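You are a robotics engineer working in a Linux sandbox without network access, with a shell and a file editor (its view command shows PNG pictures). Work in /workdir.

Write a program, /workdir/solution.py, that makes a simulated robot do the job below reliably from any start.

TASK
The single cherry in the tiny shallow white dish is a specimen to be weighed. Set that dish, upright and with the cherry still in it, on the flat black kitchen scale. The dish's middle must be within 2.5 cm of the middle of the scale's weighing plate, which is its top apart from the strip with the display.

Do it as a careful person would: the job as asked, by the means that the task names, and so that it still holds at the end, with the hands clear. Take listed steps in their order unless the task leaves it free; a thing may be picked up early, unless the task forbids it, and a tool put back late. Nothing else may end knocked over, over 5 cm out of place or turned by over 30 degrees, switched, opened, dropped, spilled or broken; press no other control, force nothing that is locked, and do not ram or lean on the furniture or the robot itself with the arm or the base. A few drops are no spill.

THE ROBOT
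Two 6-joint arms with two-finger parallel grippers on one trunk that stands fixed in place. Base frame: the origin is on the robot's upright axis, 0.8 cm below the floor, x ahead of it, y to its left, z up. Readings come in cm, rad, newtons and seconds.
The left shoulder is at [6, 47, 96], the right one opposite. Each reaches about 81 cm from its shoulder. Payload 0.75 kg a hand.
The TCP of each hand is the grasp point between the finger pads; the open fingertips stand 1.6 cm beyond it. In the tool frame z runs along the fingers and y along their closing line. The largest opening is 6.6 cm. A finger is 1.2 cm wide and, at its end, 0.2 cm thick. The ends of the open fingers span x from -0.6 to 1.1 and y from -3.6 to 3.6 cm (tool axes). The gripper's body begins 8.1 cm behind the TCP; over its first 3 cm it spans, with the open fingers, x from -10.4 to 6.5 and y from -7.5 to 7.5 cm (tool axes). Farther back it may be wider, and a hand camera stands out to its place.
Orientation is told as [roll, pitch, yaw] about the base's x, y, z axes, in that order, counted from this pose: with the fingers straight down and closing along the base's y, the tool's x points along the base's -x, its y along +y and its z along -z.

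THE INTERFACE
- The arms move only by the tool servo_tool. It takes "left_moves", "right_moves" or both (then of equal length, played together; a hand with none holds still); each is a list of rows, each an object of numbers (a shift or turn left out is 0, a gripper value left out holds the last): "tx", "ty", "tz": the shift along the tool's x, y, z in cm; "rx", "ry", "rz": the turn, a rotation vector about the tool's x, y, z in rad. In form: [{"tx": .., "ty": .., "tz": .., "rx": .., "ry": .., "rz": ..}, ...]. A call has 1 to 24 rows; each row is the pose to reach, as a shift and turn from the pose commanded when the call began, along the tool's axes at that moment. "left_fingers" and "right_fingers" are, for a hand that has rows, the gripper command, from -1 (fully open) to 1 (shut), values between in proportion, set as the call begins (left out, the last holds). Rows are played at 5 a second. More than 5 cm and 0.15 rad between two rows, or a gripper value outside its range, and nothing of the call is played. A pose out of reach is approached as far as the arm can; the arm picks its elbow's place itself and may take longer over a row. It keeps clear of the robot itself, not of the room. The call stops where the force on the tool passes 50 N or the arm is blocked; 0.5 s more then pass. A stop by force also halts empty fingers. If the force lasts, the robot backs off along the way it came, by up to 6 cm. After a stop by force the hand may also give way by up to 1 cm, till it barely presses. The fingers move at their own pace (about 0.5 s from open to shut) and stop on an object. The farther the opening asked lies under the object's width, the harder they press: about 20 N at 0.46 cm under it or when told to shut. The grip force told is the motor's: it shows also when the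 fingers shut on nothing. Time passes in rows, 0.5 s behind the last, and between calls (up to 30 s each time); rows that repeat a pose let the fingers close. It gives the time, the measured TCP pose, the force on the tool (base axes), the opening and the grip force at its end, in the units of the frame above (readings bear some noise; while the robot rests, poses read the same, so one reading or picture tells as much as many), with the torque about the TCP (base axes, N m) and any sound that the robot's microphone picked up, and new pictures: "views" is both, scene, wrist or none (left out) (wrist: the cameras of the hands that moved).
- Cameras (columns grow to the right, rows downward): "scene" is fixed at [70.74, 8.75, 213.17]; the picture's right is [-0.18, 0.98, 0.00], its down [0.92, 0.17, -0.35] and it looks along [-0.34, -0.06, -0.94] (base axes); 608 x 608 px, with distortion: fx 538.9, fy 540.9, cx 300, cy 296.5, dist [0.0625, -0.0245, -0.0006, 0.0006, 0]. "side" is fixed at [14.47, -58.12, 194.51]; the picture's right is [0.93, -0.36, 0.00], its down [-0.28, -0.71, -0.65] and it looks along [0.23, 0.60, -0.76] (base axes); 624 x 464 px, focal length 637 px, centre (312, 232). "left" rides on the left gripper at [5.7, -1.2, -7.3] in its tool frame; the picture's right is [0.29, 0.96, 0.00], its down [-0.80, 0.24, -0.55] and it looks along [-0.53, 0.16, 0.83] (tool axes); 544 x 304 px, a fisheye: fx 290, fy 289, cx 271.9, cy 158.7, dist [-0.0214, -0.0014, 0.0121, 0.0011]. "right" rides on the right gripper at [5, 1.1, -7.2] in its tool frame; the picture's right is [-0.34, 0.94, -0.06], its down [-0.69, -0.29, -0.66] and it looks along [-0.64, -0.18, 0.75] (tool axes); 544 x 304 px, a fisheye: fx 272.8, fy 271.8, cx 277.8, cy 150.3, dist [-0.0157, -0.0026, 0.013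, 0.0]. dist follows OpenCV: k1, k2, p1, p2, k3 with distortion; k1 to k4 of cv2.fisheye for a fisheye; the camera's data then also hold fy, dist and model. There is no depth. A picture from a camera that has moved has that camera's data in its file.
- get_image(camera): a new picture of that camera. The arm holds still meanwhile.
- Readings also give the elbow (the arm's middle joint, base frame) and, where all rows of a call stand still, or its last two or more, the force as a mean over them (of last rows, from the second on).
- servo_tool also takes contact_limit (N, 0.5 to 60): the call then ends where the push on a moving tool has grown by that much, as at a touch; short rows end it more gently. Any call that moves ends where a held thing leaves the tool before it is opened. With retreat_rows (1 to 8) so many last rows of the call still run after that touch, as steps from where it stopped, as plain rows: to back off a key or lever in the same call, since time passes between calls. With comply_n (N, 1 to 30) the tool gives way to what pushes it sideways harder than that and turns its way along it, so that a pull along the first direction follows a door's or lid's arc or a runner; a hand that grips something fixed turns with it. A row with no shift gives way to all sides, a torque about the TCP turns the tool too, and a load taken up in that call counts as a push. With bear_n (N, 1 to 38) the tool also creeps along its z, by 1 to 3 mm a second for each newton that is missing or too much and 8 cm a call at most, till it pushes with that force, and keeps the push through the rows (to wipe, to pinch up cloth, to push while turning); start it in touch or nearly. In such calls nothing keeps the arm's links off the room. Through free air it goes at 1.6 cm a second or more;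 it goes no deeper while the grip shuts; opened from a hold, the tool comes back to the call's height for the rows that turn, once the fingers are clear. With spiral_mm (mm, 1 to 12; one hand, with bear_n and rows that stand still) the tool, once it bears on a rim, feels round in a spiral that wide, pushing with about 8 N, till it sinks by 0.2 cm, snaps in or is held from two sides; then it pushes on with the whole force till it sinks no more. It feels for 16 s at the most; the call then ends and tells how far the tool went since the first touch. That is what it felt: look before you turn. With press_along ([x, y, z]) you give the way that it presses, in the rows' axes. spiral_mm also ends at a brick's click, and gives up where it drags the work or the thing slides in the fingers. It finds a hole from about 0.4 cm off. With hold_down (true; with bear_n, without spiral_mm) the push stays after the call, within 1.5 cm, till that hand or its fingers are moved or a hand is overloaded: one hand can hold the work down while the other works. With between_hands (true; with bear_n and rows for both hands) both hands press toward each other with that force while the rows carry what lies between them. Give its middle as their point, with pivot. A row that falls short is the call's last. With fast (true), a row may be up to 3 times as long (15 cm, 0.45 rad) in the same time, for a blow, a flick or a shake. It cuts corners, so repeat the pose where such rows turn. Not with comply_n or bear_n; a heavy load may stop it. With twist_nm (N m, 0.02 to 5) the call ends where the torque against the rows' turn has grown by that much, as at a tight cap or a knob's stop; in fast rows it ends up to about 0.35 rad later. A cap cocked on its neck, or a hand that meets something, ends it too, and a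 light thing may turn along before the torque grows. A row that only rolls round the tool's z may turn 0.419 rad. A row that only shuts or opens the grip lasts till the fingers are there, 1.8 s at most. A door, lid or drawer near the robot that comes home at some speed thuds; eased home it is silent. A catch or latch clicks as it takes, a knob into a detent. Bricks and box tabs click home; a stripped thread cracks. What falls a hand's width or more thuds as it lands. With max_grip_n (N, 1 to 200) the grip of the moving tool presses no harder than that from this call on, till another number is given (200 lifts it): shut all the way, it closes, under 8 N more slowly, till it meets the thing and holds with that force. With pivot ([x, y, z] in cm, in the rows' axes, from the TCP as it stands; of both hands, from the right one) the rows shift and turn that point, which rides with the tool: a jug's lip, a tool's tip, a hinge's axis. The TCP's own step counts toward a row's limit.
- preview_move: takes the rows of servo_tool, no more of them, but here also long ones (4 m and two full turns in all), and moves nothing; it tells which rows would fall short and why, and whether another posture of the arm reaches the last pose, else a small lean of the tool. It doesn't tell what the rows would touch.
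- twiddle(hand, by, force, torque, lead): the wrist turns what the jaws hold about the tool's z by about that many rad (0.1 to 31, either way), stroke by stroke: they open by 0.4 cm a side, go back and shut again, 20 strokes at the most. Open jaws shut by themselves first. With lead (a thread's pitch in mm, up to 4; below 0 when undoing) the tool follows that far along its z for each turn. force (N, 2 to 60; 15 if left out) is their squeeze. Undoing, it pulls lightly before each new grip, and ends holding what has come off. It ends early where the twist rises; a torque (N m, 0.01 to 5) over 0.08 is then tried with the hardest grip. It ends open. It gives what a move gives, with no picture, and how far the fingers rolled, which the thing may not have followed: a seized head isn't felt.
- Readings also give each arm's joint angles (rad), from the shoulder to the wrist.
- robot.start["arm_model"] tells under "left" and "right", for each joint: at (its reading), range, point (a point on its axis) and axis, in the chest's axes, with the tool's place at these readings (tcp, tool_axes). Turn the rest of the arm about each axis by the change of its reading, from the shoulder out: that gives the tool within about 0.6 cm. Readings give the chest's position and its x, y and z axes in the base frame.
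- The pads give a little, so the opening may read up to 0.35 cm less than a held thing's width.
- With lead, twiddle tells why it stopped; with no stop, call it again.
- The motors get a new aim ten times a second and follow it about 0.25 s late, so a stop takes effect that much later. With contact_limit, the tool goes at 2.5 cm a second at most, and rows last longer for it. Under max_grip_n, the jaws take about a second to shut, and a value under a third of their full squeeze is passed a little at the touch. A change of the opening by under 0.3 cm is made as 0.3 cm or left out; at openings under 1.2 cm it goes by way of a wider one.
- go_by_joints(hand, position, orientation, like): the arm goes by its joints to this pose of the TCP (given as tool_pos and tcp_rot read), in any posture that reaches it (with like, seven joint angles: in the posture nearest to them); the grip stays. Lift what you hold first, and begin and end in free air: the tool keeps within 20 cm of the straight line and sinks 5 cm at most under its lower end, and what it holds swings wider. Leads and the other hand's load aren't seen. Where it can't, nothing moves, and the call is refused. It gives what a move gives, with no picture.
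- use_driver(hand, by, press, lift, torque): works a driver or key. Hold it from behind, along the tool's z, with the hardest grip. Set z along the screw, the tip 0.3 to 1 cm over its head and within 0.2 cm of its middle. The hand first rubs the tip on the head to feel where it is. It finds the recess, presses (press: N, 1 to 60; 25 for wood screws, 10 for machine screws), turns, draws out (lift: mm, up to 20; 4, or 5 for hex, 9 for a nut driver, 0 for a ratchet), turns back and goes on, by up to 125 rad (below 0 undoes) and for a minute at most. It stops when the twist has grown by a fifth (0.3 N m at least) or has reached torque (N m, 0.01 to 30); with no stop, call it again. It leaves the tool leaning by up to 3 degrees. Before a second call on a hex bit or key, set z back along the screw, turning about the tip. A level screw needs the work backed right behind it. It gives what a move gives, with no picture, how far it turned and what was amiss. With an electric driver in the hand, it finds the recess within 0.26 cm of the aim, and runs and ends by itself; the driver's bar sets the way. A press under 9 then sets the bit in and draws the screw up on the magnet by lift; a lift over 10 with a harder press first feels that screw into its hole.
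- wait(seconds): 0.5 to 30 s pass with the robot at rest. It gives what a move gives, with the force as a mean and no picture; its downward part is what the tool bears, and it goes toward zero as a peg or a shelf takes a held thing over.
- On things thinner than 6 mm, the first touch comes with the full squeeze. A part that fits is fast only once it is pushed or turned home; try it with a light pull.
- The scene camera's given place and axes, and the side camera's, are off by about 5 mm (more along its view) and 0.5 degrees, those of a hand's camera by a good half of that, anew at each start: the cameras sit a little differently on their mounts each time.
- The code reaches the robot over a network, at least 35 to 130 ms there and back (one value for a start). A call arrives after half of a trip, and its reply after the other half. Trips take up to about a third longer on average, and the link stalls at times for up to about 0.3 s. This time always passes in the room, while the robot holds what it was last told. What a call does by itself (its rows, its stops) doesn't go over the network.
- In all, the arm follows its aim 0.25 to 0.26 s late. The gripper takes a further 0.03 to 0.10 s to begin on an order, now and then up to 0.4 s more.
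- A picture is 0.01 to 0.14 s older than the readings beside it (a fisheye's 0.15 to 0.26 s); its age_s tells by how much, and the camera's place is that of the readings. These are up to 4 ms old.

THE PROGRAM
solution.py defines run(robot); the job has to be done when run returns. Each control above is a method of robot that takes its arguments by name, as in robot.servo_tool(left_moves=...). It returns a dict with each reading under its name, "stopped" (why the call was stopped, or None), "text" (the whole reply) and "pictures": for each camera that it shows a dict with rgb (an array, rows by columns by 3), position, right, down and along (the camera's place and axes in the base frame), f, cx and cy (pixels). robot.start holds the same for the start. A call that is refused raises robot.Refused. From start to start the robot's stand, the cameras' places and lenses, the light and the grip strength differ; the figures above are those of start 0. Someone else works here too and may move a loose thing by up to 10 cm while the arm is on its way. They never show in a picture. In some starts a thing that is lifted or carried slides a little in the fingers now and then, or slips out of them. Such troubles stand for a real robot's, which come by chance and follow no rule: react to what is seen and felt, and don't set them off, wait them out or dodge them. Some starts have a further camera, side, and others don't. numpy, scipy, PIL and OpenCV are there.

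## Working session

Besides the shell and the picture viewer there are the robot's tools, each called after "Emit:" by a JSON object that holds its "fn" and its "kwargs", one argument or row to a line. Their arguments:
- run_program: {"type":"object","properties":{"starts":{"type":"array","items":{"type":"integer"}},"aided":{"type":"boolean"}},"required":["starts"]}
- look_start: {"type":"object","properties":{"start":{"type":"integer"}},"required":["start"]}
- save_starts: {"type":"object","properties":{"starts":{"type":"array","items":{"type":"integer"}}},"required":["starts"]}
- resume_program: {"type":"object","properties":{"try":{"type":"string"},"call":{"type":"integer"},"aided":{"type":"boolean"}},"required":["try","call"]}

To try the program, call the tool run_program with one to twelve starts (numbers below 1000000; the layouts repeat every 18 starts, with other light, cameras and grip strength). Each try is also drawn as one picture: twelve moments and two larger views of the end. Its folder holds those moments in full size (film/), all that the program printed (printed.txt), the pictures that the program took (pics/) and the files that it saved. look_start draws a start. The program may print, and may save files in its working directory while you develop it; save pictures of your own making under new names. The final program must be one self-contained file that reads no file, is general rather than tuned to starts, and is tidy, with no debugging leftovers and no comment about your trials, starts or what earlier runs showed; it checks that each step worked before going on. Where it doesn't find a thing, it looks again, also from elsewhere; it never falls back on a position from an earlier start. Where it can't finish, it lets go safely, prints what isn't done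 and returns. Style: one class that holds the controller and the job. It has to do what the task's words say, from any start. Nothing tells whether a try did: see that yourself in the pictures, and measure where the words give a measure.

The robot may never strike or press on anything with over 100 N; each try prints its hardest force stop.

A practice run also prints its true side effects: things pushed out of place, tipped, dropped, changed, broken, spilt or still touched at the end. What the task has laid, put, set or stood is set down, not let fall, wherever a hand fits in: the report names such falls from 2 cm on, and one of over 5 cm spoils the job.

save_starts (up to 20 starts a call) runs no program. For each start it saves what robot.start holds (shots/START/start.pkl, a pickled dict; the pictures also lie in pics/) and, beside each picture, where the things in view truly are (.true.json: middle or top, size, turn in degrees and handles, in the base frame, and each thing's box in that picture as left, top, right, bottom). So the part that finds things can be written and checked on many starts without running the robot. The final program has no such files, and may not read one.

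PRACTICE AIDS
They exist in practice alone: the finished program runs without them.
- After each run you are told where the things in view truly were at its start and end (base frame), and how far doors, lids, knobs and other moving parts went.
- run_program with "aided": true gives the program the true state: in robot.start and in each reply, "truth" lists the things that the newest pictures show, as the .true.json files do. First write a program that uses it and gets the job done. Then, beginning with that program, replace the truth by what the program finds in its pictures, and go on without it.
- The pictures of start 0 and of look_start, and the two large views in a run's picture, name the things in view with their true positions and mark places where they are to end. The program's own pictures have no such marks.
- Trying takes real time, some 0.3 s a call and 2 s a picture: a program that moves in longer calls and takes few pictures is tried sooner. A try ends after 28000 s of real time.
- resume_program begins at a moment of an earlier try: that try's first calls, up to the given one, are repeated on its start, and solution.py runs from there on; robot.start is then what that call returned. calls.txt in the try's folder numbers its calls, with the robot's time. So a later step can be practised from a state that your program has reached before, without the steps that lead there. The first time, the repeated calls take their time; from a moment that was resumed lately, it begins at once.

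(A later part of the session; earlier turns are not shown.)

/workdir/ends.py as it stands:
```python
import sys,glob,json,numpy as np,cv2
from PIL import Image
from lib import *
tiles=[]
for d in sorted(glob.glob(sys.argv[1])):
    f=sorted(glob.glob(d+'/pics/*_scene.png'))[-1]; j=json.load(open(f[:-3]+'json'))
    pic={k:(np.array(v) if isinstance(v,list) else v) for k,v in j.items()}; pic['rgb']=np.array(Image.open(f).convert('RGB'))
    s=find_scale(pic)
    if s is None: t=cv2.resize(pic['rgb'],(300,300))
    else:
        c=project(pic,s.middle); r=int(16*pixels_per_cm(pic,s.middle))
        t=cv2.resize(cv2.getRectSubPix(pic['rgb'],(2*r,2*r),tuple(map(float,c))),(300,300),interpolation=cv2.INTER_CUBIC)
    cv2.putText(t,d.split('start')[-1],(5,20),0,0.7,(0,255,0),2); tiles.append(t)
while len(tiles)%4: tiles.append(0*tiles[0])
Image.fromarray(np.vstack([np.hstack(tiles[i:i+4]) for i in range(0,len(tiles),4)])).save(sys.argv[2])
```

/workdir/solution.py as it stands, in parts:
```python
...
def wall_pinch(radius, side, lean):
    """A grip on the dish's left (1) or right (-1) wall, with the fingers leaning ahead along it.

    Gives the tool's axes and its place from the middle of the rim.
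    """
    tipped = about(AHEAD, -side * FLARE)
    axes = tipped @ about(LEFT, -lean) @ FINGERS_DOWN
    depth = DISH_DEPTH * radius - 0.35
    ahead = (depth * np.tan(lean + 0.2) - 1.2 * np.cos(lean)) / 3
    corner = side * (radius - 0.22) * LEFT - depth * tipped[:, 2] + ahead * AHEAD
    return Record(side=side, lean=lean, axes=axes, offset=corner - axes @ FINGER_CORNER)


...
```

View /workdir/e023.png

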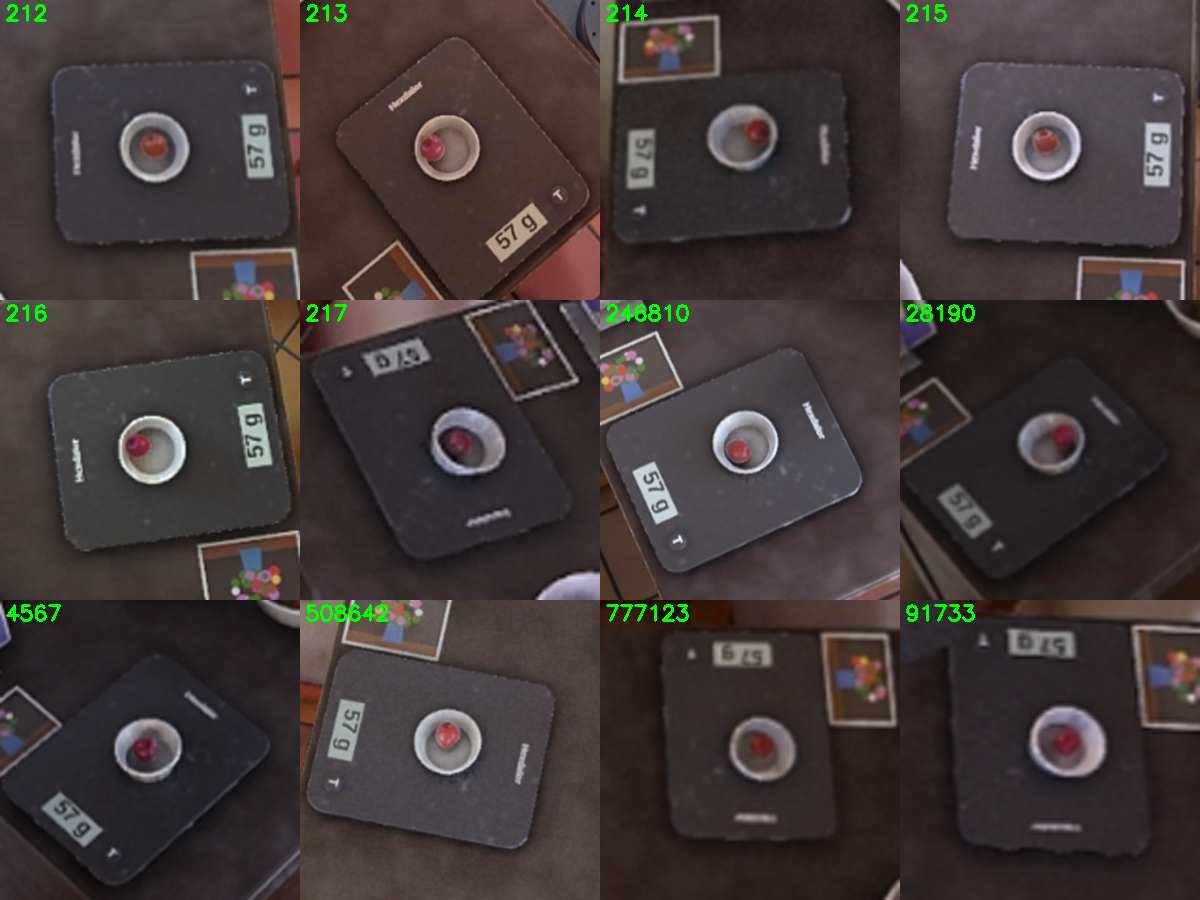

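View /workdir/runs/023_start28190/film.png

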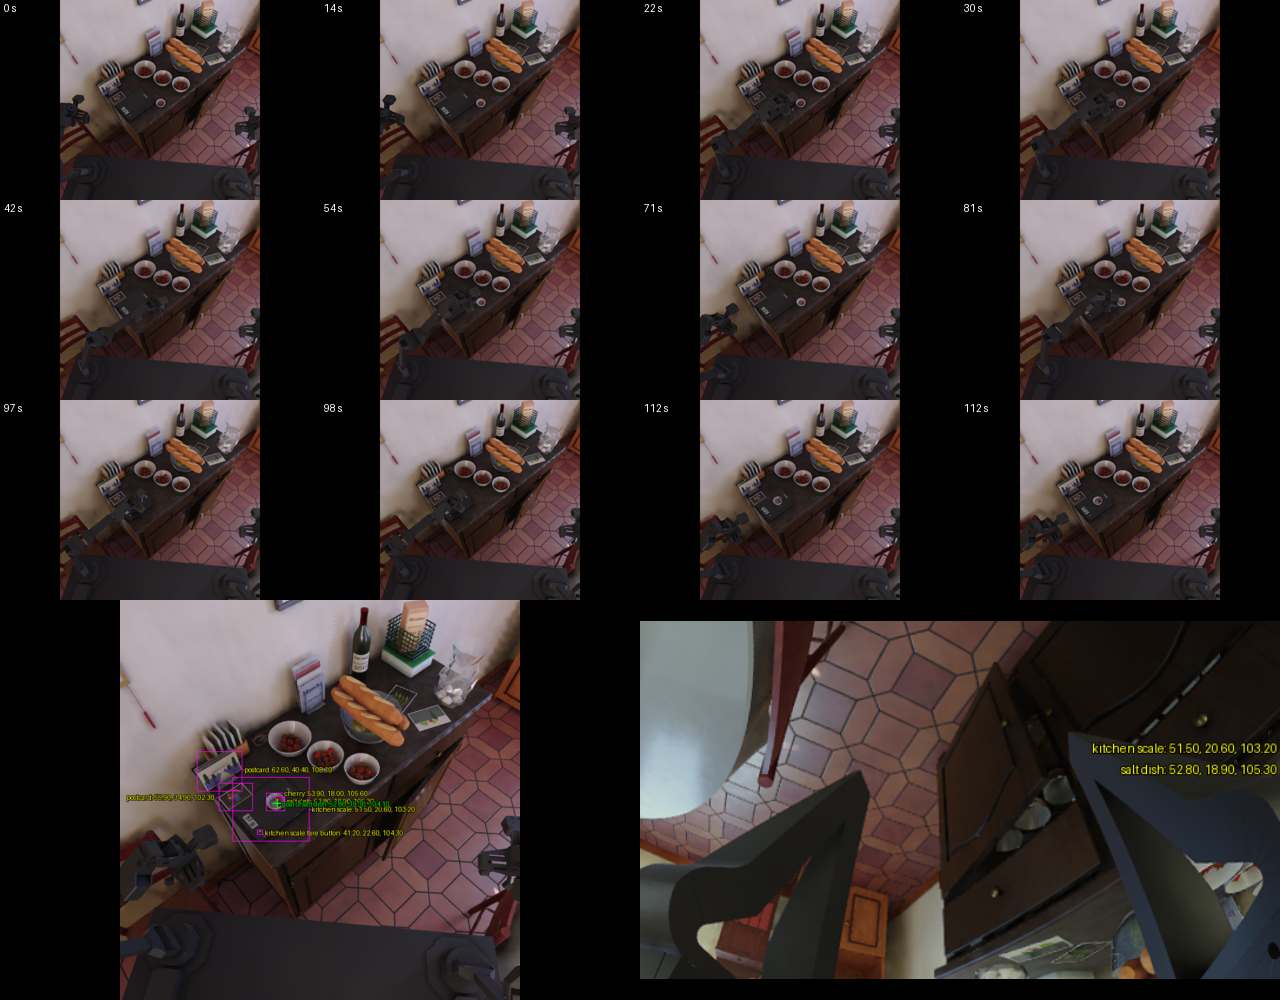

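Emit:
{"fn": "run_program", "kwargs": {
  "starts": [3726,10455,47120,58321,162539,290876,381204,450009,612347,733338,845672,919191]
}}

```text
start 3726: the program ran to its end; ended at 63 s after 34 calls; force stops 0; side effects: none; picture: runs/024_start3726/film.png
truly, at the start (base frame, cm): salt dish middle [41.9, -13.9, 108.2], turned 32.0 degrees; kitchen scale pan top [53.9, -1.5, 108.9], turned -180.0 degrees; strawberry middle [40.2, -37.5, 110.2], turned 13.0 degrees; strawberry middle [42.7, -37.8, 108.9], turned -77.0 degrees; strawberry middle [40.3, -34.8, 109.1], turned 13.0 degrees; dessert bowl middle [42.9, -35.2, 110.1], turned 123.0 degrees; strawberry middle [45.1, -37.8, 109.9], turned -123.0 degrees; strawberry middle [43.1, -35.3, 109.7], turned 102.0 degrees; strawberry middle [40.7, -32.2, 110.3], turned 64.0 degrees; strawberry middle [45.5, -35.5, 108.9], turned -77.0 degrees; strawberry middle [43.0, -32.6, 109.0], turned 152.0 degrees; strawberry middle [45.6, -33.0, 109.8], turned 106.0 degrees; russet apple middle [53.4, -54.3, 110.4], turned 160.0 degrees; half baguette middle [55.6, -48.7, 121.1]; glass fruit bowl middle [57.8, -54.3, 112.9], turned 59.0 degrees; strawberry middle [53.2, -30.2, 109.8], turned -3.0 degrees
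truly, at the end (base frame, cm): salt dish middle [53.7, -1.3, 110.1], turned 46.0 degrees; kitchen scale pan top [53.9, -1.5, 108.9], turned -180.0 degrees; strawberry middle [40.7, -32.2, 110.3], turned 64.0 degrees; strawberry middle [40.2, -37.5, 110.2], turned 13.0 degrees; strawberry middle [40.3, -34.8, 109.1], turned 13.0 degrees; dessert bowl middle [42.9, -35.2, 110.1], turned 123.0 degrees; strawberry middle [43.1, -35.3, 109.7], turned 102.0 degrees; strawberry middle [43.0, -32.6, 109.0], turned 152.0 degrees; strawberry middle [42.7, -37.8, 108.9], turned -77.0 degrees; strawberry middle [45.6, -33.0, 109.8], turned 106.0 degrees; strawberry middle [45.1, -37.8, 109.9], turned -123.0 degrees; strawberry middle [45.5, -35.5, 108.9], turned -77.0 degrees; strawberry middle [53.2, -30.2, 109.8], turned -3.0 degrees; strawberry middle [54.1, -27.8, 109.0], turned -90.0 degrees; strawberry middle [55.5, -31.5, 109.1], turned 87.0 degrees; strawberry middle [55.4, -25.5, 109.5], turned 59.0 degrees
truly, parts that move: kitchen scale tare button slides from 0 (shut) to 2 (open) mm: -0 at the start, -0 to -0 on the way, -0 at the end; sideboard cutlery drawer slides from 0 (shut) to 318 (open) mm: 0 at the start, 0 to 0 on the way, 0 at the end
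Done: the dish is 0.3 cm from the middle of the plate, with its cherry.

start 10455: the program ran to its end; ended at 63 s after 32 calls; force stops 0; side effects: none; picture: runs/024_start10455/film.png
truly, at the start (base frame, cm): salt dish middle [42.8, -10.4, 104.9], turned 27.0 degrees; kitchen scale pan top [55.5, 0.4, 105.5], turned 175.0 degrees; strawberry middle [38.7, -28.8, 106.8], turned 28.0 degrees; russet apple middle [50.3, -50.6, 107.0], turned 155.0 degrees; half baguette middle [53.3, -45.2, 117.4]; strawberry middle [41.1, -28.5, 105.6], turned -62.0 degrees; strawberry middle [38.1, -26.3, 105.8], turned 29.0 degrees; half baguette middle [54.6, -52.7, 117.1]; strawberry middle [43.4, -27.9, 106.5], turned -108.0 degrees; dessert bowl middle [40.6, -26.0, 106.7], turned 138.0 degrees; half baguette middle [54.8, -48.9, 121.8]; strawberry middle [40.8, -26.0, 106.4], turned 117.0 degrees; glass fruit bowl middle [54.6, -50.9, 109.4], turned 54.0 degrees; strawberry middle [37.8, -23.7, 106.9], turned 79.0 degrees; strawberry middle [43.2, -25.6, 105.6], turned -62.0 degrees; strawberry middle [40.1, -23.5, 105.7], turned 167.0 degrees
truly, at the end (base frame, cm): salt dish middle [55.6, 0.2, 106.7], turned 51.0 degrees; kitchen scale pan top [55.5, 0.4, 105.5], turned 175.0 degrees; strawberry middle [38.7, -28.8, 106.8], turned 28.0 degrees; strawberry middle [37.8, -23.7, 106.9], turned 79.0 degrees; strawberry middle [38.1, -26.3, 105.8], turned 29.0 degrees; dessert bowl middle [40.6, -26.0, 106.7], turned 138.0 degrees; strawberry middle [40.8, -26.0, 106.4], turned 117.0 degrees; strawberry middle [41.1, -28.5, 105.6], turned -62.0 degrees; strawberry middle [40.1, -23.5, 105.7], turned 167.0 degrees; strawberry middle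 [43.4, -27.9, 106.5], turned -108.0 degrees; strawberry middle [42.6, -23.2, 106.4], turned 122.0 degrees; strawberry middle [43.2, -25.6, 105.6], turned -62.0 degrees; half baguette middle [53.3, -45.2, 117.4]; strawberry middle [52.5, -27.1, 106.4], turned -43.0 degrees; strawberry middle [53.5, -29.5, 105.8], turned 48.0 degrees; strawberry middle [54.7, -32.0, 106.7], turned 170.0 degrees
truly, parts that move: kitchen scale tare button slides from 0 (shut) to 2 (open) mm: -0 at the start, -0 to -0 on the way, -0 at the end; sideboard cutlery drawer slides from 0 (shut) to 309 (open) mm: 30.6 at the start, 30.6 to 30.6 on the way, 30.6 at the end
Done: the dish is 0.2 cm from the middle of the plate, with its cherry.

start 47120: the program ran to its end; ended at 60 s after 30 calls; force stops 0; side effects: none; picture: runs/024_start47120/film.png
truly, at the start (base frame, cm): salt dish middle [43.6, -3.3, 107.9], turned 28.0 degrees; kitchen scale pan top [56.7, 8.1, 108.6], turned 176.0 degrees; russet apple middle [52.0, -44.7, 110.2], turned 156.0 degrees; strawberry middle [40.2, -26.9, 109.9], turned 8.0 degrees; strawberry middle [42.6, -27.4, 108.7], turned -82.0 degrees; strawberry middle [45.0, -27.6, 109.7], turned -128.0 degrees; half baguette middle [54.7, -39.3, 121.0]; strawberry middle [40.4, -24.2, 108.9], turned 9.0 degrees; glass fruit bowl middle [56.5, -45.1, 112.7], turned 55.0 degrees; half baguette middle [56.5, -46.9, 120.7]; dessert bowl middle [43.0, -24.8, 109.9], turned 118.0 degrees; strawberry middle [43.2, -24.8, 109.5], turned 97.0 degrees; postcard middle [42.2, -70.3, 106.8], turned -114.0 degrees; strawberry middle [45.6, -25.3, 108.7], turned -81.0 degrees; half baguette middle [56.7, -43.1, 125.7]; russet apple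 middle [58.3, -49.0, 110.3], turned 84.0 degrees
truly, at the end (base frame, cm): salt dish middle [56.9, 8.2, 109.9], turned 21.0 degrees; kitchen scale pan top [56.7, 8.1, 108.7], turned 176.0 degrees; russet apple middle [52.0, -44.7, 110.2], turned 156.0 degrees; strawberry middle [40.2, -26.9, 109.9], turned 8.0 degrees; strawberry middle [42.6, -27.4, 108.7], turned -82.0 degrees; half baguette middle [54.7, -39.3, 121.0]; half baguette middle [56.5, -46.9, 120.7]; strawberry middle [45.0, -27.6, 109.7], turned -128.0 degrees; strawberry middle [40.4, -24.2, 108.9], turned 9.0 degrees; half baguette middle [56.7, -43.1, 125.7]; dessert bowl middle [43.0, -24.8, 109.9], turned 118.0 degrees; strawberry middle [43.2, -24.8, 109.5], turned 97.0 degrees; glass fruit bowl middle [56.5, -45.1, 112.7], turned 55.0 degrees; postcard middle [42.2, -70.3, 106.8], turned -114.0 degrees; strawberry middle [45.6, -25.3, 108.7], turned -81.0 degrees; strawberry middle [41.0, -21.6, 110.1], turned 59.0 degrees
truly, parts that move: kitchen scale tare button slides from 0 (shut) to 2 (open) mm: -0 at the start, -0 to -0 on the way, -0 at the end; sideboard cutlery drawer slides from 0 (shut) to 321 (open) mm: 0 at the start, 0 to 0 on the way, 0 at the end
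Done: the dish is 0.2 cm from the middle of the plate, with its cherry.

start 58321: the program ran to its end; ended at 107 s after 49 calls; force stops 0; side effects: none; picture: runs/024_start58321/film.png
truly, at the start (base frame, cm): salt dish middle [53.3, 63.2, 103.1], turned 125.0 degrees; kitchen scale pan top [40.6, 74.2, 103.8], turned -87.0 degrees; kitchen scale tare button middle [30.3, 67.9, 103.9], slid to -0.0 (shut 0.0, open 0.2); postcard middle [31.3, 87.0, 102.0], turned 3.0 degrees; kitchen scale middle [38.8, 74.1, 102.9], turned -87.0 degrees; postcard middle [31.8, 95.6, 107.8], turned 3.0 degrees; postcard middle [31.8, 96.8, 107.8], turned 3.0 degrees; postcard middle [31.7, 98.0, 107.8], turned 3.0 degrees; postcard rack middle [31.8, 96.8, 105.9], turned -87.0 degrees; memo pencil middle [21.2, 109.9, 128.0], turned -42.0 degrees; seed booklet cover middle [33.2, 105.1, 108.4], turned to 0.0 degrees (shut 0.0, open 175.0); seed booklet middle [33.7, 105.2, 108.5], turned -87.0 degrees; receipt book cover middle [35.9, 105.2, 109.1], turned to -0.0 degrees (shut 0.0, open 175.0); receipt book middle [36.5, 105.3, 109.1], turned -87.0 degrees; stamp book cover middle [38.6, 105.4, 109.7], turned to 0.0 degrees (shut 0.0, open 175.0); stamp book middle [39.1, 105.5, 109.7], turned -87.0 degrees
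truly, at the end (base frame, cm): salt dish middle [41.1, 74.3, 105.0], turned 127.0 degrees; kitchen scale pan top [40.6, 74.2, 103.8], turned -87.0 degrees; kitchen scale tare button middle [30.3, 67.9, 103.9], slid to -0.0 (shut 0.0, open 0.2); kitchen scale middle [38.8, 74.1, 102.9], turned -87.0 degrees; cherry middle [41.0, 72.8, 105.3], turned -145.0 degrees; postcard middle [31.3, 87.0, 102.0], turned 3.0 degrees; postcard middle [31.8, 95.6, 107.8], turned 3.0 degrees; postcard middle [31.8, 96.8, 107.8], turned 3.0 degrees; postcard middle [31.7, 98.0, 107.8], turned 3.0 degrees; postcard rack middle [31.8, 96.8, 105.9], turned -87.0 degrees; seed booklet cover middle [33.2, 105.1, 108.4], turned to 0.0 degrees (shut 0.0, open 175.0); memo pencil middle [21.2, 109.9, 128.0], turned -87.0 degrees; seed booklet middle [33.7, 105.2, 108.5], turned -87.0 degrees
truly, parts that move: kitchen scale tare button slides from 0 (shut) to 2 (open) mm: -0 at the start, -0 to -0 on the way, -0 at the end; seed booklet cover turns from 0 (shut) to 175 (open) degrees: 0 at the start, 0 to 0 on the way, 0 at the end; receipt book cover turns from 0 (shut) to 175 (open) degrees: -0 at the start, -0 to -0 on the way, -0 at the end; stamp book cover turns from 0 (shut) to 175 (open) degrees: 0 at the start, 0 to 0 on the way, 0 at the end
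Trouble in transfer: the arm was stopped (stopped in row 7 (left hand): the held thing left the tool; the commanded pose is now the measured one).
Done: the dish is 0.5 cm from the middle of the plate, with its cherry.

start 162539: the program ran to its end; ended at 58 s after 29 calls; force stops 0; side effects: none; picture: runs/024_start162539/film.png
truly, at the start (base frame, cm): salt dish middle [41.4, -17.0, 108.3], turned 36.0 degrees; kitchen scale pan top [52.9, -3.8, 109.0], turned -176.0 degrees; strawberry middle [41.8, -42.0, 110.3], turned 2.0 degrees; strawberry middle [42.3, -39.3, 109.2], turned 3.0 degrees; strawberry middle [44.1, -42.8, 109.0], turned -88.0 degrees; dessert bowl middle [44.8, -40.2, 110.2], turned 112.0 degrees; strawberry middle [45.0, -40.3, 109.8], turned 91.0 degrees; strawberry middle [43.2, -36.8, 110.4], turned 53.0 degrees; strawberry middle [46.5, -43.3, 110.0], turned -134.0 degrees; strawberry middle [45.5, -37.6, 109.1], turned 141.0 degrees; strawberry middle [47.4, -41.0, 109.0], turned -88.0 degrees; strawberry middle [47.9, -38.5, 109.9], turned 96.0 degrees; russet apple middle [55.5, -57.2, 110.5], turned 164.0 degrees; half baguette middle [57.4, -51.4, 121.4]; strawberry middle [50.9, -28.7, 109.9], turned 13.0 degrees; strawberry middle [53.5, -29.3, 109.2], turned 103.0 degrees
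truly, at the end (base frame, cm): salt dish middle [53.3, -3.9, 110.2], turned 49.0 degrees; kitchen scale pan top [52.9, -3.8, 109.0], turned -176.0 degrees; strawberry middle [43.2, -36.8, 110.4], turned 53.0 degrees; strawberry middle [42.3, -39.3, 109.2], turned 3.0 degrees; strawberry middle [41.8, -42.0, 110.3], turned 2.0 degrees; dessert bowl middle [44.8, -40.2, 110.2], turned 112.0 degrees; strawberry middle [45.5, -37.6, 109.1], turned 141.0 degrees; strawberry middle [45.0, -40.3, 109.8], turned 91.0 degrees; strawberry middle [44.1, -42.8, 109.0], turned -88.0 degrees; strawberry middle [47.9, -38.5, 109.9], turned 96.0 degrees; strawberry middle [46.5, -43.3, 110.0], turned -134.0 degrees; strawberry middle [47.4, -41.0, 109.0], turned -88.0 degrees; strawberry middle [50.9, -28.7, 109.9], turned 13.0 degrees; strawberry middle [51.1, -26.0, 109.1], turned -74.0 degrees; strawberry middle [51.8, -23.4, 109.6], turned 75.0 degrees; strawberry middle [53.5, -29.3, 109.2], turned 103.0 degrees
truly, parts that move: sideboard cutlery drawer slides from 0 (shut) to 323 (open) mm: 52.9 at the start, 52.9 to 52.9 on the way, 52.9 at the end; kitchen scale tare button slides from 0 (shut) to 2 (open) mm: -0 at the start, -0 to -0 on the way, -0 at the end
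Done: the dish is 0.4 cm from the middle of the plate, with its cherry.

start 290876: the program ran to its end; ended at 62 s after 34 calls; force stops 0; side effects: none; picture: runs/024_start290876/film.png
truly, at the start (base frame, cm): salt dish middle [43.6, -3.3, 107.9], turned 28.0 degrees; kitchen scale pan top [56.7, 8.1, 108.6], turned 176.0 degrees; russet apple middle [52.0, -44.7, 110.2], turned 156.0 degrees; strawberry middle [40.2, -26.9, 109.9], turned 8.0 degrees; strawberry middle [42.6, -27.4, 108.7], turned -82.0 degrees; strawberry middle [45.0, -27.6, 109.7], turned -128.0 degrees; half baguette middle [54.7, -39.3, 121.0]; strawberry middle [40.4, -24.2, 108.9], turned 9.0 degrees; glass fruit bowl middle [56.5, -45.1, 112.7], turned 55.0 degrees; half baguette middle [56.5, -46.9, 120.7]; dessert bowl middle [43.0, -24.8, 109.9], turned 118.0 degrees; strawberry middle [43.2, -24.8, 109.5], turned 97.0 degrees; postcard middle [42.2, -70.3, 106.8], turned -114.0 degrees; strawberry middle [45.6, -25.3, 108.7], turned -81.0 degrees; half baguette middle [56.7, -43.1, 125.7]; russet apple middle [58.3, -49.0, 110.3], turned 84.0 degrees
truly, at the end (base frame, cm): salt dish middle [56.9, 8.1, 109.9], turned 22.0 degrees; kitchen scale pan top [56.7, 8.1, 108.7], turned 176.0 degrees; russet apple middle [52.0, -44.7, 110.2], turned 156.0 degrees; strawberry middle [40.2, -26.9, 109.9], turned 8.0 degrees; strawberry middle [42.6, -27.4, 108.7], turned -82.0 degrees; half baguette middle [54.7, -39.3, 121.0]; half baguette middle [56.5, -46.9, 120.7]; strawberry middle [45.0, -27.6, 109.7], turned -128.0 degrees; strawberry middle [40.4, -24.2, 108.9], turned 9.0 degrees; half baguette middle [56.7, -43.1, 125.7]; dessert bowl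 middle [43.0, -24.8, 109.9], turned 118.0 degrees; glass fruit bowl middle [56.5, -45.1, 112.7], turned 55.0 degrees; strawberry middle [43.2, -24.8, 109.5], turned 97.0 degrees; postcard middle [42.2, -70.3, 106.8], turned -114.0 degrees; strawberry middle [45.6, -25.3, 108.7], turned -81.0 degrees; strawberry middle [41.0, -21.6, 110.1], turned 59.0 degrees
truly, parts that move: kitchen scale tare button slides from 0 (shut) to 2 (open) mm: -0 at the start, -0 to -0 on the way, -0 at the end; sideboard cutlery drawer slides from 0 (shut) to 321 (open) mm: 0 at the start, 0 to 0 on the way, 0 at the end
Done: the dish is 0.2 cm from the middle of the plate, with its cherry.

start 381204: the program ran to its end; ended at 100 s after 49 calls; force stops 0; side effects: none; picture: runs/024_start381204/film.png
truly, at the start (base frame, cm): salt dish middle [41.9, -13.9, 108.2], turned 32.0 degrees; kitchen scale pan top [53.9, -1.5, 108.9], turned -180.0 degrees; strawberry middle [40.2, -37.5, 110.2], turned 13.0 degrees; strawberry middle [42.7, -37.8, 108.9], turned -77.0 degrees; strawberry middle [40.3, -34.8, 109.1], turned 13.0 degrees; dessert bowl middle [42.9, -35.2, 110.1], turned 123.0 degrees; strawberry middle [45.1, -37.8, 109.9], turned -123.0 degrees; strawberry middle [43.1, -35.3, 109.7], turned 102.0 degrees; strawberry middle [40.7, -32.2, 110.3], turned 64.0 degrees; strawberry middle [45.5, -35.5, 108.9], turned -77.0 degrees; strawberry middle [43.0, -32.6, 109.0], turned 152.0 degrees; strawberry middle [45.6, -33.0, 109.8], turned 106.0 degrees; russet apple middle [53.4, -54.3, 110.4], turned 160.0 degrees; half baguette middle [55.6, -48.7, 121.1]; glass fruit bowl middle [57.8, -54.3, 112.9], turned 59.0 degrees; strawberry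 middle [53.2, -30.2, 109.8], turned -3.0 degrees
truly, at the end (base frame, cm): salt dish middle [53.9, -1.5, 110.1], turned 66.0 degrees; kitchen scale pan top [53.9, -1.5, 108.9], turned -180.0 degrees; strawberry middle [40.7, -32.2, 110.3], turned 64.0 degrees; strawberry middle [40.3, -34.8, 109.1], turned 13.0 degrees; strawberry middle [40.2, -37.5, 110.2], turned 13.0 degrees; dessert bowl middle [42.9, -35.2, 110.1], turned 123.0 degrees; strawberry middle [43.0, -32.6, 109.0], turned 152.0 degrees; strawberry middle [43.1, -35.3, 109.7], turned 102.0 degrees; strawberry middle [42.7, -37.8, 108.9], turned -77.0 degrees; strawberry middle [45.6, -33.0, 109.8], turned 106.0 degrees; strawberry middle [45.1, -37.8, 109.9], turned -123.0 degrees; strawberry middle [45.5, -35.5, 108.9], turned -77.0 degrees; strawberry middle [53.2, -30.2, 109.8], turned -3.0 degrees; strawberry middle [54.1, -27.8, 109.0], turned -90.0 degrees; strawberry middle [55.5, -31.5, 109.1], turned 87.0 degrees; strawberry middle [55.4, -25.5, 109.5], turned 59.0 degrees
truly, parts that move: kitchen scale tare button slides from 0 (shut) to 2 (open) mm: -0 at the start, -0 to -0 on the way, -0 at the end; sideboard cutlery drawer slides from 0 (shut) to 318 (open) mm: 0 at the start, 0 to 0 on the way, 0 at the end
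Trouble in transfer: the arm was stopped (stopped in row 13 (right hand): the held thing left the tool; the commanded pose is now the measured one).
Done: the dish is 0.0 cm from the middle of the plate, with its cherry.

start 450009: the program ran to its end; ended at 117 s after 56 calls; force stops 0; side effects: none; picture: runs/024_start450009/film.png
truly, at the start (base frame, cm): salt dish middle [52.8, 45.7, 94.1], turned 123.0 degrees; kitchen scale pan top [41.8, 56.1, 94.7], turned -89.0 degrees; kitchen scale tare button middle [32.3, 50.8, 94.8], slid to -0.0 (shut 0.0, open 0.2); kitchen scale middle [40.1, 56.1, 93.9], turned -89.0 degrees; cherry middle [52.8, 45.7, 94.4], turned -89.0 degrees; postcard middle [33.9, 68.0, 93.1], turned 1.0 degrees; postcard middle [34.7, 75.7, 98.3], turned 1.0 degrees; strawberry middle [60.4, 57.3, 95.2], turned 140.0 degrees; postcard middle [34.7, 76.8, 98.3], turned 1.0 degrees; strawberry middle [62.2, 55.8, 94.8], turned -10.0 degrees; postcard middle [34.6, 77.9, 98.3], turned 1.0 degrees; strawberry middle [61.4, 59.3, 94.7], turned 9.0 degrees; strawberry middle [64.2, 54.7, 95.5], turned 78.0 degrees; postcard rack middle [34.7, 76.8, 96.6], turned -89.0 degrees; dessert bowl middle [63.5, 57.9, 95.8], turned 147.0 degrees; strawberry middle [63.5, 57.7, 94.7], turned 75.0 degrees
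truly, at the end (base frame, cm): salt dish middle [42.0, 56.2, 95.8], turned 126.0 degrees; kitchen scale pan top [41.8, 56.1, 94.7], turned -89.0 degrees; cherry middle [40.8, 56.5, 96.1], turned -88.0 degrees; kitchen scale middle [40.1, 56.1, 93.9], turned -89.0 degrees; postcard middle [33.9, 68.0, 93.1], turned 1.0 degrees; postcard middle [34.7, 75.7, 98.3], turned 1.0 degrees; postcard middle [34.7, 76.8, 98.3], turned 1.0 degrees; postcard middle [34.6, 77.9, 98.3], turned 1.0 degrees; postcard rack middle [34.7, 76.8, 96.6], turned -89.0 degrees; strawberry middle [60.4, 57.3, 95.2], turned 140.0 degrees
truly, parts that move: kitchen scale tare button slides from 0 (shut) to 2 (open) mm: -0 at the start, -0 to -0 on the way, -0 at the end; seed booklet cover turns from 0 (shut) to 175 (open) degrees: 0 at the start, 0 to 0 on the way, 0 at the end; sideboard cutlery drawer slides from 0 (shut) to 278 (open) mm: 26 at the start, 26 to 26 on the way, 26 at the end
Trouble in transfer: the arm was stopped (stopped in row 10 (left hand): the held thing left the tool; the commanded pose is now the measured one).
Done: the dish is 0.4 cm from the middle of the plate, with its cherry.

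start 612347: the program ran to its end; ended at 63 s after 31 calls; force stops 0; side effects: none; picture: runs/024_start612347/film.png
truly, at the start (base frame, cm): salt dish middle [46.4, 66.0, 107.0], turned 119.0 degrees; kitchen scale pan top [34.8, 78.5, 107.7], turned -93.0 degrees; kitchen scale tare button middle [23.6, 73.2, 107.8], slid to -0.0 (shut 0.0, open 0.2); kitchen scale middle [32.9, 78.6, 106.7], turned -93.0 degrees; postcard middle [26.7, 92.5, 105.8], turned -3.0 degrees; postcard middle [28.2, 101.1, 111.7], turned -3.0 degrees; cherry middle [46.4, 66.0, 107.3], turned -93.0 degrees; postcard middle [28.2, 102.4, 111.7], turned -3.0 degrees; postcard rack middle [28.2, 102.4, 109.8], turned -93.0 degrees; postcard middle [28.3, 103.7, 111.7], turned -3.0 degrees; strawberry middle [54.9, 78.5, 108.2], turned 134.0 degrees; seed booklet cover middle [30.6, 110.7, 112.4], turned to 0.0 degrees (shut 0.0, open 175.0); seed booklet middle [31.1, 110.7, 112.4], turned -93.0 degrees; receipt book cover middle [33.4, 110.5, 113.0], turned to -0.0 degrees (shut 0.0, open 175.0); strawberry middle [56.7, 76.6, 107.8], turned -15.0 degrees; strawberry middle [56.2, 80.6, 107.7], turned 4.0 degrees
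truly, at the end (base frame, cm): salt dish middle [34.6, 78.6, 108.9], turned 135.0 degrees; kitchen scale pan top [34.8, 78.5, 107.7], turned -93.0 degrees; kitchen scale tare button middle [23.6, 73.2, 107.8], slid to -0.0 (shut 0.0, open 0.2); cherry middle [34.5, 78.5, 109.2], turned -75.0 degrees; kitchen scale middle [32.9, 78.6, 106.7], turned -93.0 degrees; strawberry middle [54.9, 78.5, 108.2], turned 134.0 degrees; postcard middle [26.7, 92.5, 105.8], turned -3.0 degrees; strawberry middle [56.7, 76.6, 107.8], turned -15.0 degrees; strawberry middle [58.9, 75.1, 108.5], turned 72.0 degrees; strawberry middle [56.2, 80.6, 107.7], turned 4.0 degrees; strawberry middle [64.4, 63.9, 109.1], turned 151.0 degrees; dessert bowl middle [58.4, 78.8, 108.9], turned 142.0 degrees; strawberry middle [58.4, 78.6, 107.7], turned 69.0 degrees; strawberry middle [64.9, 66.2, 107.8], turned -121.0 degrees; strawberry middle [60.6, 77.0, 107.9], turned 162.0 degrees; strawberry middle [58.1, 82.6, 108.5], turned -150.0 degrees
truly, parts that move: kitchen scale tare button slides from 0 (shut) to 2 (open) mm: -0 at the start, -0 to -0 on the way, -0 at the end; seed booklet cover turns from 0 (shut) to 175 (open) degrees: 0 at the start, 0 to 0 on the way, 0 at the end; receipt book cover turns from 0 (shut) to 175 (open) degrees: -0 at the start, -0 to -0 on the way, -0 at the end
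Done: the dish is 0.2 cm from the middle of the plate, with its cherry.

start 733338: the program ran to its end; ended at 62 s after 30 calls; force stops 0; side effects: none; picture: runs/024_start733338/film.png
truly, at the start (base frame, cm): salt dish middle [41.9, -13.9, 108.2], turned 32.0 degrees; kitchen scale pan top [53.9, -1.5, 108.9], turned -180.0 degrees; strawberry middle [40.2, -37.5, 110.2], turned 13.0 degrees; strawberry middle [42.7, -37.8, 108.9], turned -77.0 degrees; strawberry middle [40.3, -34.8, 109.1], turned 13.0 degrees; dessert bowl middle [42.9, -35.2, 110.1], turned 123.0 degrees; strawberry middle [45.1, -37.8, 109.9], turned -123.0 degrees; strawberry middle [43.1, -35.3, 109.7], turned 102.0 degrees; strawberry middle [40.7, -32.2, 110.3], turned 64.0 degrees; strawberry middle [45.5, -35.5, 108.9], turned -77.0 degrees; strawberry middle [43.0, -32.6, 109.0], turned 152.0 degrees; strawberry middle [45.6, -33.0, 109.8], turned 106.0 degrees; russet apple middle [53.4, -54.3, 110.4], turned 160.0 degrees; half baguette middle [55.6, -48.7, 121.1]; glass fruit bowl middle [57.8, -54.3, 112.9], turned 59.0 degrees; strawberry middle [53.2, -30.2, 109.8], turned -3.0 degrees
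truly, at the end (base frame, cm): salt dish middle [54.5, -1.5, 110.1], turned 50.0 degrees; kitchen scale pan top [53.9, -1.5, 108.9], turned -180.0 degrees; strawberry middle [40.7, -32.2, 110.3], turned 64.0 degrees; strawberry middle [40.2, -37.5, 110.2], turned 13.0 degrees; strawberry middle [40.3, -34.8, 109.1], turned 13.0 degrees; dessert bowl middle [42.9, -35.2, 110.1], turned 123.0 degrees; strawberry middle [43.1, -35.3, 109.7], turned 102.0 degrees; strawberry middle [43.0, -32.6, 109.0], turned 152.0 degrees; strawberry middle [42.7, -37.8, 108.9], turned -77.0 degrees; strawberry middle [45.6, -33.0, 109.8], turned 106.0 degrees; strawberry middle [45.1, -37.8, 109.9], turned -123.0 degrees; strawberry middle [45.5, -35.5, 108.9], turned -77.0 degrees; strawberry middle [53.2, -30.2, 109.8], turned -3.0 degrees; strawberry middle [54.1, -27.8, 109.0], turned -90.0 degrees; strawberry middle [55.5, -31.5, 109.1], turned 87.0 degrees; strawberry middle [55.4, -25.5, 109.5], turned 59.0 degrees
truly, parts that move: kitchen scale tare button slides from 0 (shut) to 2 (open) mm: -0 at the start, -0 to -0 on the way, -0 at the end; sideboard cutlery drawer slides from 0 (shut) to 318 (open) mm: 0 at the start, 0 to 0 on the way, 0 at the end
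Done: the dish is 0.4 cm from the middle of the plate, with its cherry.

start 845672: the program ran to its end; ended at 62 s after 33 calls; force stops 0; side effects: none; picture: runs/024_start845672/film.png
truly, at the start (base frame, cm): salt dish middle [43.6, -3.3, 107.9], turned 28.0 degrees; kitchen scale pan top [56.7, 8.1, 108.6], turned 176.0 degrees; russet apple middle [52.0, -44.7, 110.2], turned 156.0 degrees; strawberry middle [40.2, -26.9, 109.9], turned 8.0 degrees; strawberry middle [42.6, -27.4, 108.7], turned -82.0 degrees; strawberry middle [45.0, -27.6, 109.7], turned -128.0 degrees; half baguette middle [54.7, -39.3, 121.0]; strawberry middle [40.4, -24.2, 108.9], turned 9.0 degrees; glass fruit bowl middle [56.5, -45.1, 112.7], turned 55.0 degrees; half baguette middle [56.5, -46.9, 120.7]; dessert bowl middle [43.0, -24.8, 109.9], turned 118.0 degrees; strawberry middle [43.2, -24.8, 109.5], turned 97.0 degrees; postcard middle [42.2, -70.3, 106.8], turned -114.0 degrees; strawberry middle [45.6, -25.3, 108.7], turned -81.0 degrees; half baguette middle [56.7, -43.1, 125.7]; russet apple middle [58.3, -49.0, 110.3], turned 84.0 degrees
truly, at the end (base frame, cm): salt dish middle [56.8, 8.2, 109.9], turned 28.0 degrees; kitchen scale pan top [56.7, 8.1, 108.7], turned 176.0 degrees; russet apple middle [52.0, -44.7, 110.2], turned 156.0 degrees; strawberry middle [40.2, -26.9, 109.9], turned 8.0 degrees; strawberry middle [42.6, -27.4, 108.7], turned -82.0 degrees; half baguette middle [54.7, -39.3, 121.0]; half baguette middle [56.5, -46.9, 120.7]; strawberry middle [45.0, -27.6, 109.7], turned -128.0 degrees; strawberry middle [40.4, -24.2, 108.9], turned 9.0 degrees; half baguette middle [56.7, -43.1, 125.7]; dessert bowl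 middle [43.0, -24.8, 109.9], turned 118.0 degrees; strawberry middle [43.2, -24.8, 109.5], turned 97.0 degrees; glass fruit bowl middle [56.5, -45.1, 112.7], turned 55.0 degrees; postcard middle [42.2, -70.3, 106.8], turned -114.0 degrees; strawberry middle [45.6, -25.3, 108.7], turned -81.0 degrees; strawberry middle [41.0, -21.6, 110.1], turned 59.0 degrees
truly, parts that move: kitchen scale tare button slides from 0 (shut) to 2 (open) mm: -0 at the start, -0 to -0 on the way, -0 at the end; sideboard cutlery drawer slides from 0 (shut) to 321 (open) mm: 0 at the start, 0 to 0 on the way, 0 at the end
Done: the dish is 0.1 cm from the middle of the plate, with its cherry.

start 919191: the program ran to its end; ended at 141 s after 64 calls; force stops 0; side effects: none; picture: runs/024_start919191/film.png
truly, at the start (base frame, cm): salt dish middle [55.7, 42.7, 103.7], turned 121.0 degrees; kitchen scale pan top [44.0, 54.6, 104.4], turned -91.0 degrees; kitchen scale tare button middle [33.2, 49.2, 104.5], slid to -0.0 (shut 0.0, open 0.2); kitchen scale middle [42.1, 54.6, 103.4], turned -91.0 degrees; cherry middle [55.7, 42.7, 104.0], turned -91.0 degrees; postcard middle [35.7, 68.1, 102.5], turned -1.0 degrees
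truly, at the end (base frame, cm): salt dish middle [44.1, 54.8, 105.5], turned 132.0 degrees; kitchen scale pan top [44.0, 54.6, 104.4], turned -91.0 degrees; kitchen scale tare button middle [33.2, 49.2, 104.5], slid to -0.0 (shut 0.0, open 0.2); postcard middle [35.7, 68.1, 102.5], turned -1.0 degrees; kitchen scale middle [42.1, 54.6, 103.4], turned -91.0 degrees; cherry middle [44.9, 53.9, 105.9], turned 36.0 degrees; postcard middle [36.9, 76.6, 108.3], turned -1.0 degrees; postcard middle [36.9, 77.8, 108.3], turned -1.0 degrees; postcard middle [36.9, 79.1, 108.3], turned -1.0 degrees; postcard rack middle [36.9, 77.9, 106.5], turned -91.0 degrees; seed booklet cover middle [39.0, 86.0, 109.0], turned to 0.0 degrees (shut 0.0, open 175.0); seed booklet middle [39.5, 86.0, 109.0], turned -91.0 degrees; receipt book cover middle [41.7, 85.9, 109.6], turned to -0.0 degrees (shut 0.0, open 175.0); receipt book middle [42.2, 86.0, 109.7], turned -91.0 degrees; stamp book cover middle [44.3, 85.9, 110.2], turned to 0.0 degrees (shut 0.0, open 175.0); stamp book middle [44.9, 85.9, 110.3], turned -91.0 degrees
truly, parts that move: kitchen scale tare button slides from 0 (shut) to 2 (open) mm: -0 at the start, -0 to -0 on the way, -0 at the end; seed booklet cover turns from 0 (shut) to 175 (open) degrees: 0 at the start, 0 to 0 on the way, 0 at the end; receipt book cover turns from 0 (shut) to 175 (open) degrees: -0 at the start, -0 to -0 on the way, -0 at the end; stamp book cover turns from 0 (shut) to 175 (open) degrees: 0 at the start, 0 to 0 on the way, 0 at the end
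Trouble in transfer: the arm was stopped (stopped in row 7 (left hand): the held thing left the tool; the commanded pose is now the measured one).
Trouble in transfer: the arm was stopped (stopped in row 7 (left hand): the held thing left the tool; the commanded pose is now the measured one).
Done: the dish is 0.1 cm from the middle of the plate, with its cherry.
```

```bash
cd /workdir && python3 ends.py 'runs/024_*' e024.png
```

```text
(no output)
```

View /workdir/e024.png

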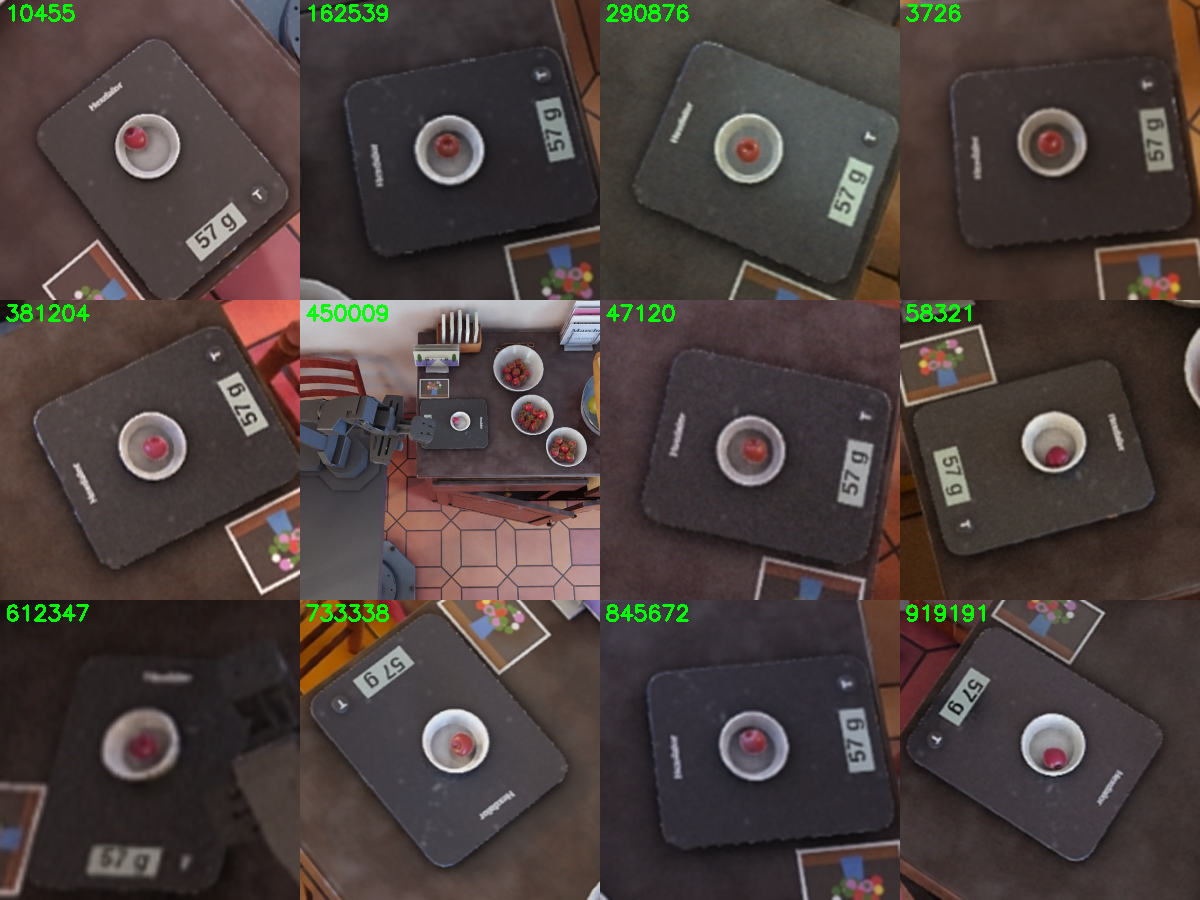

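View /workdir/runs/024_start58321/film.png

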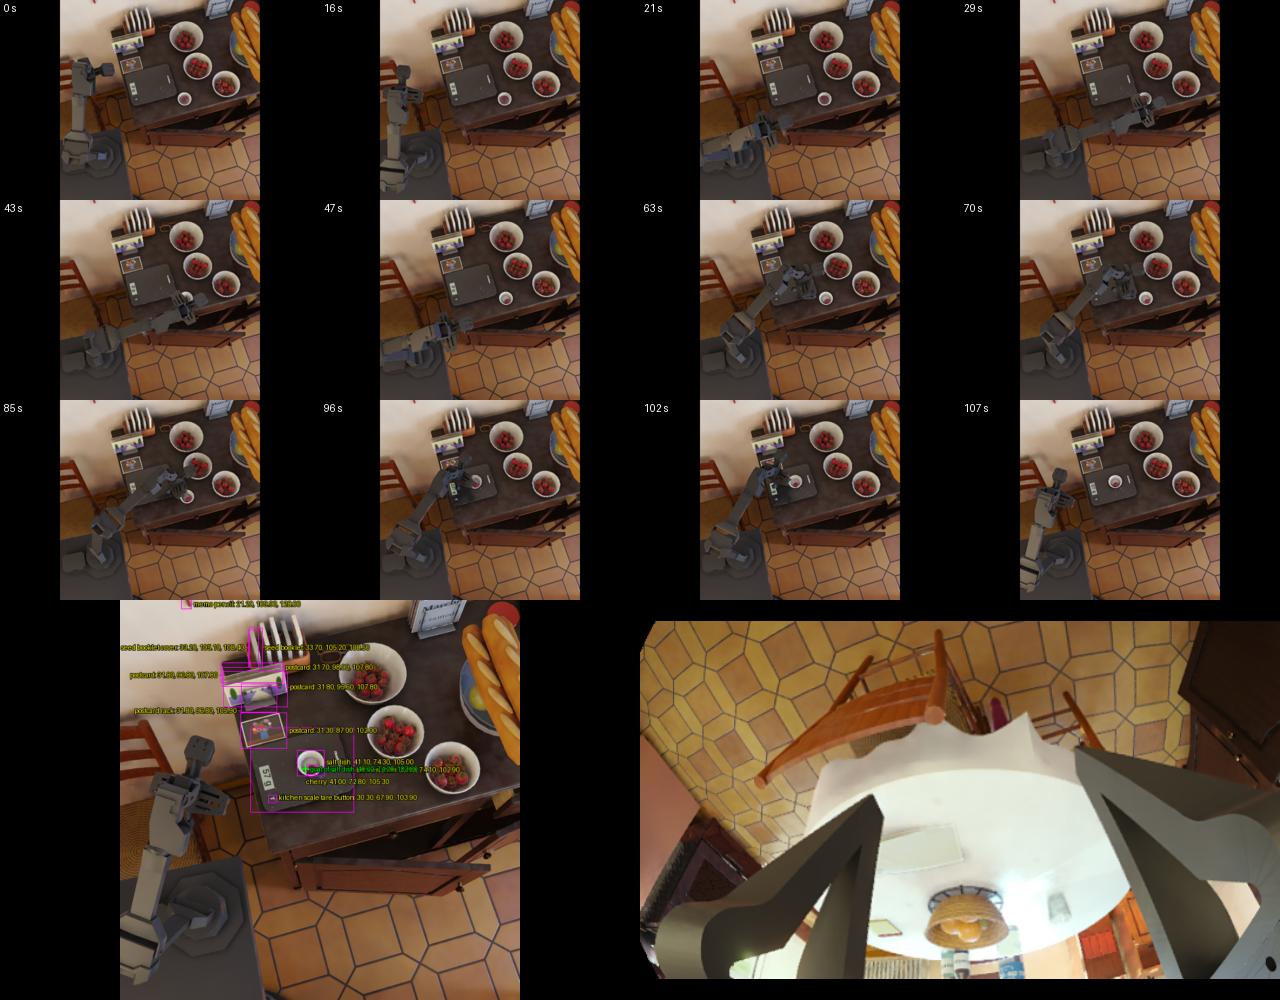

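```bash
cd /workdir && cmp solution.py final_v14.py && sed 's|1.2 \* np.cos(lean)) / 3|1.2 * np.cos(lean)) / 4|' final_v14.py > solution.py && diff solution.py final_v14.py
```

```text
162c162
<     ahead = (depth * np.tan(lean + 0.2) - 1.2 * np.cos(lean)) / 4
---
>     ahead = (depth * np.tan(lean + 0.2) - 1.2 * np.cos(lean)) / 3
```

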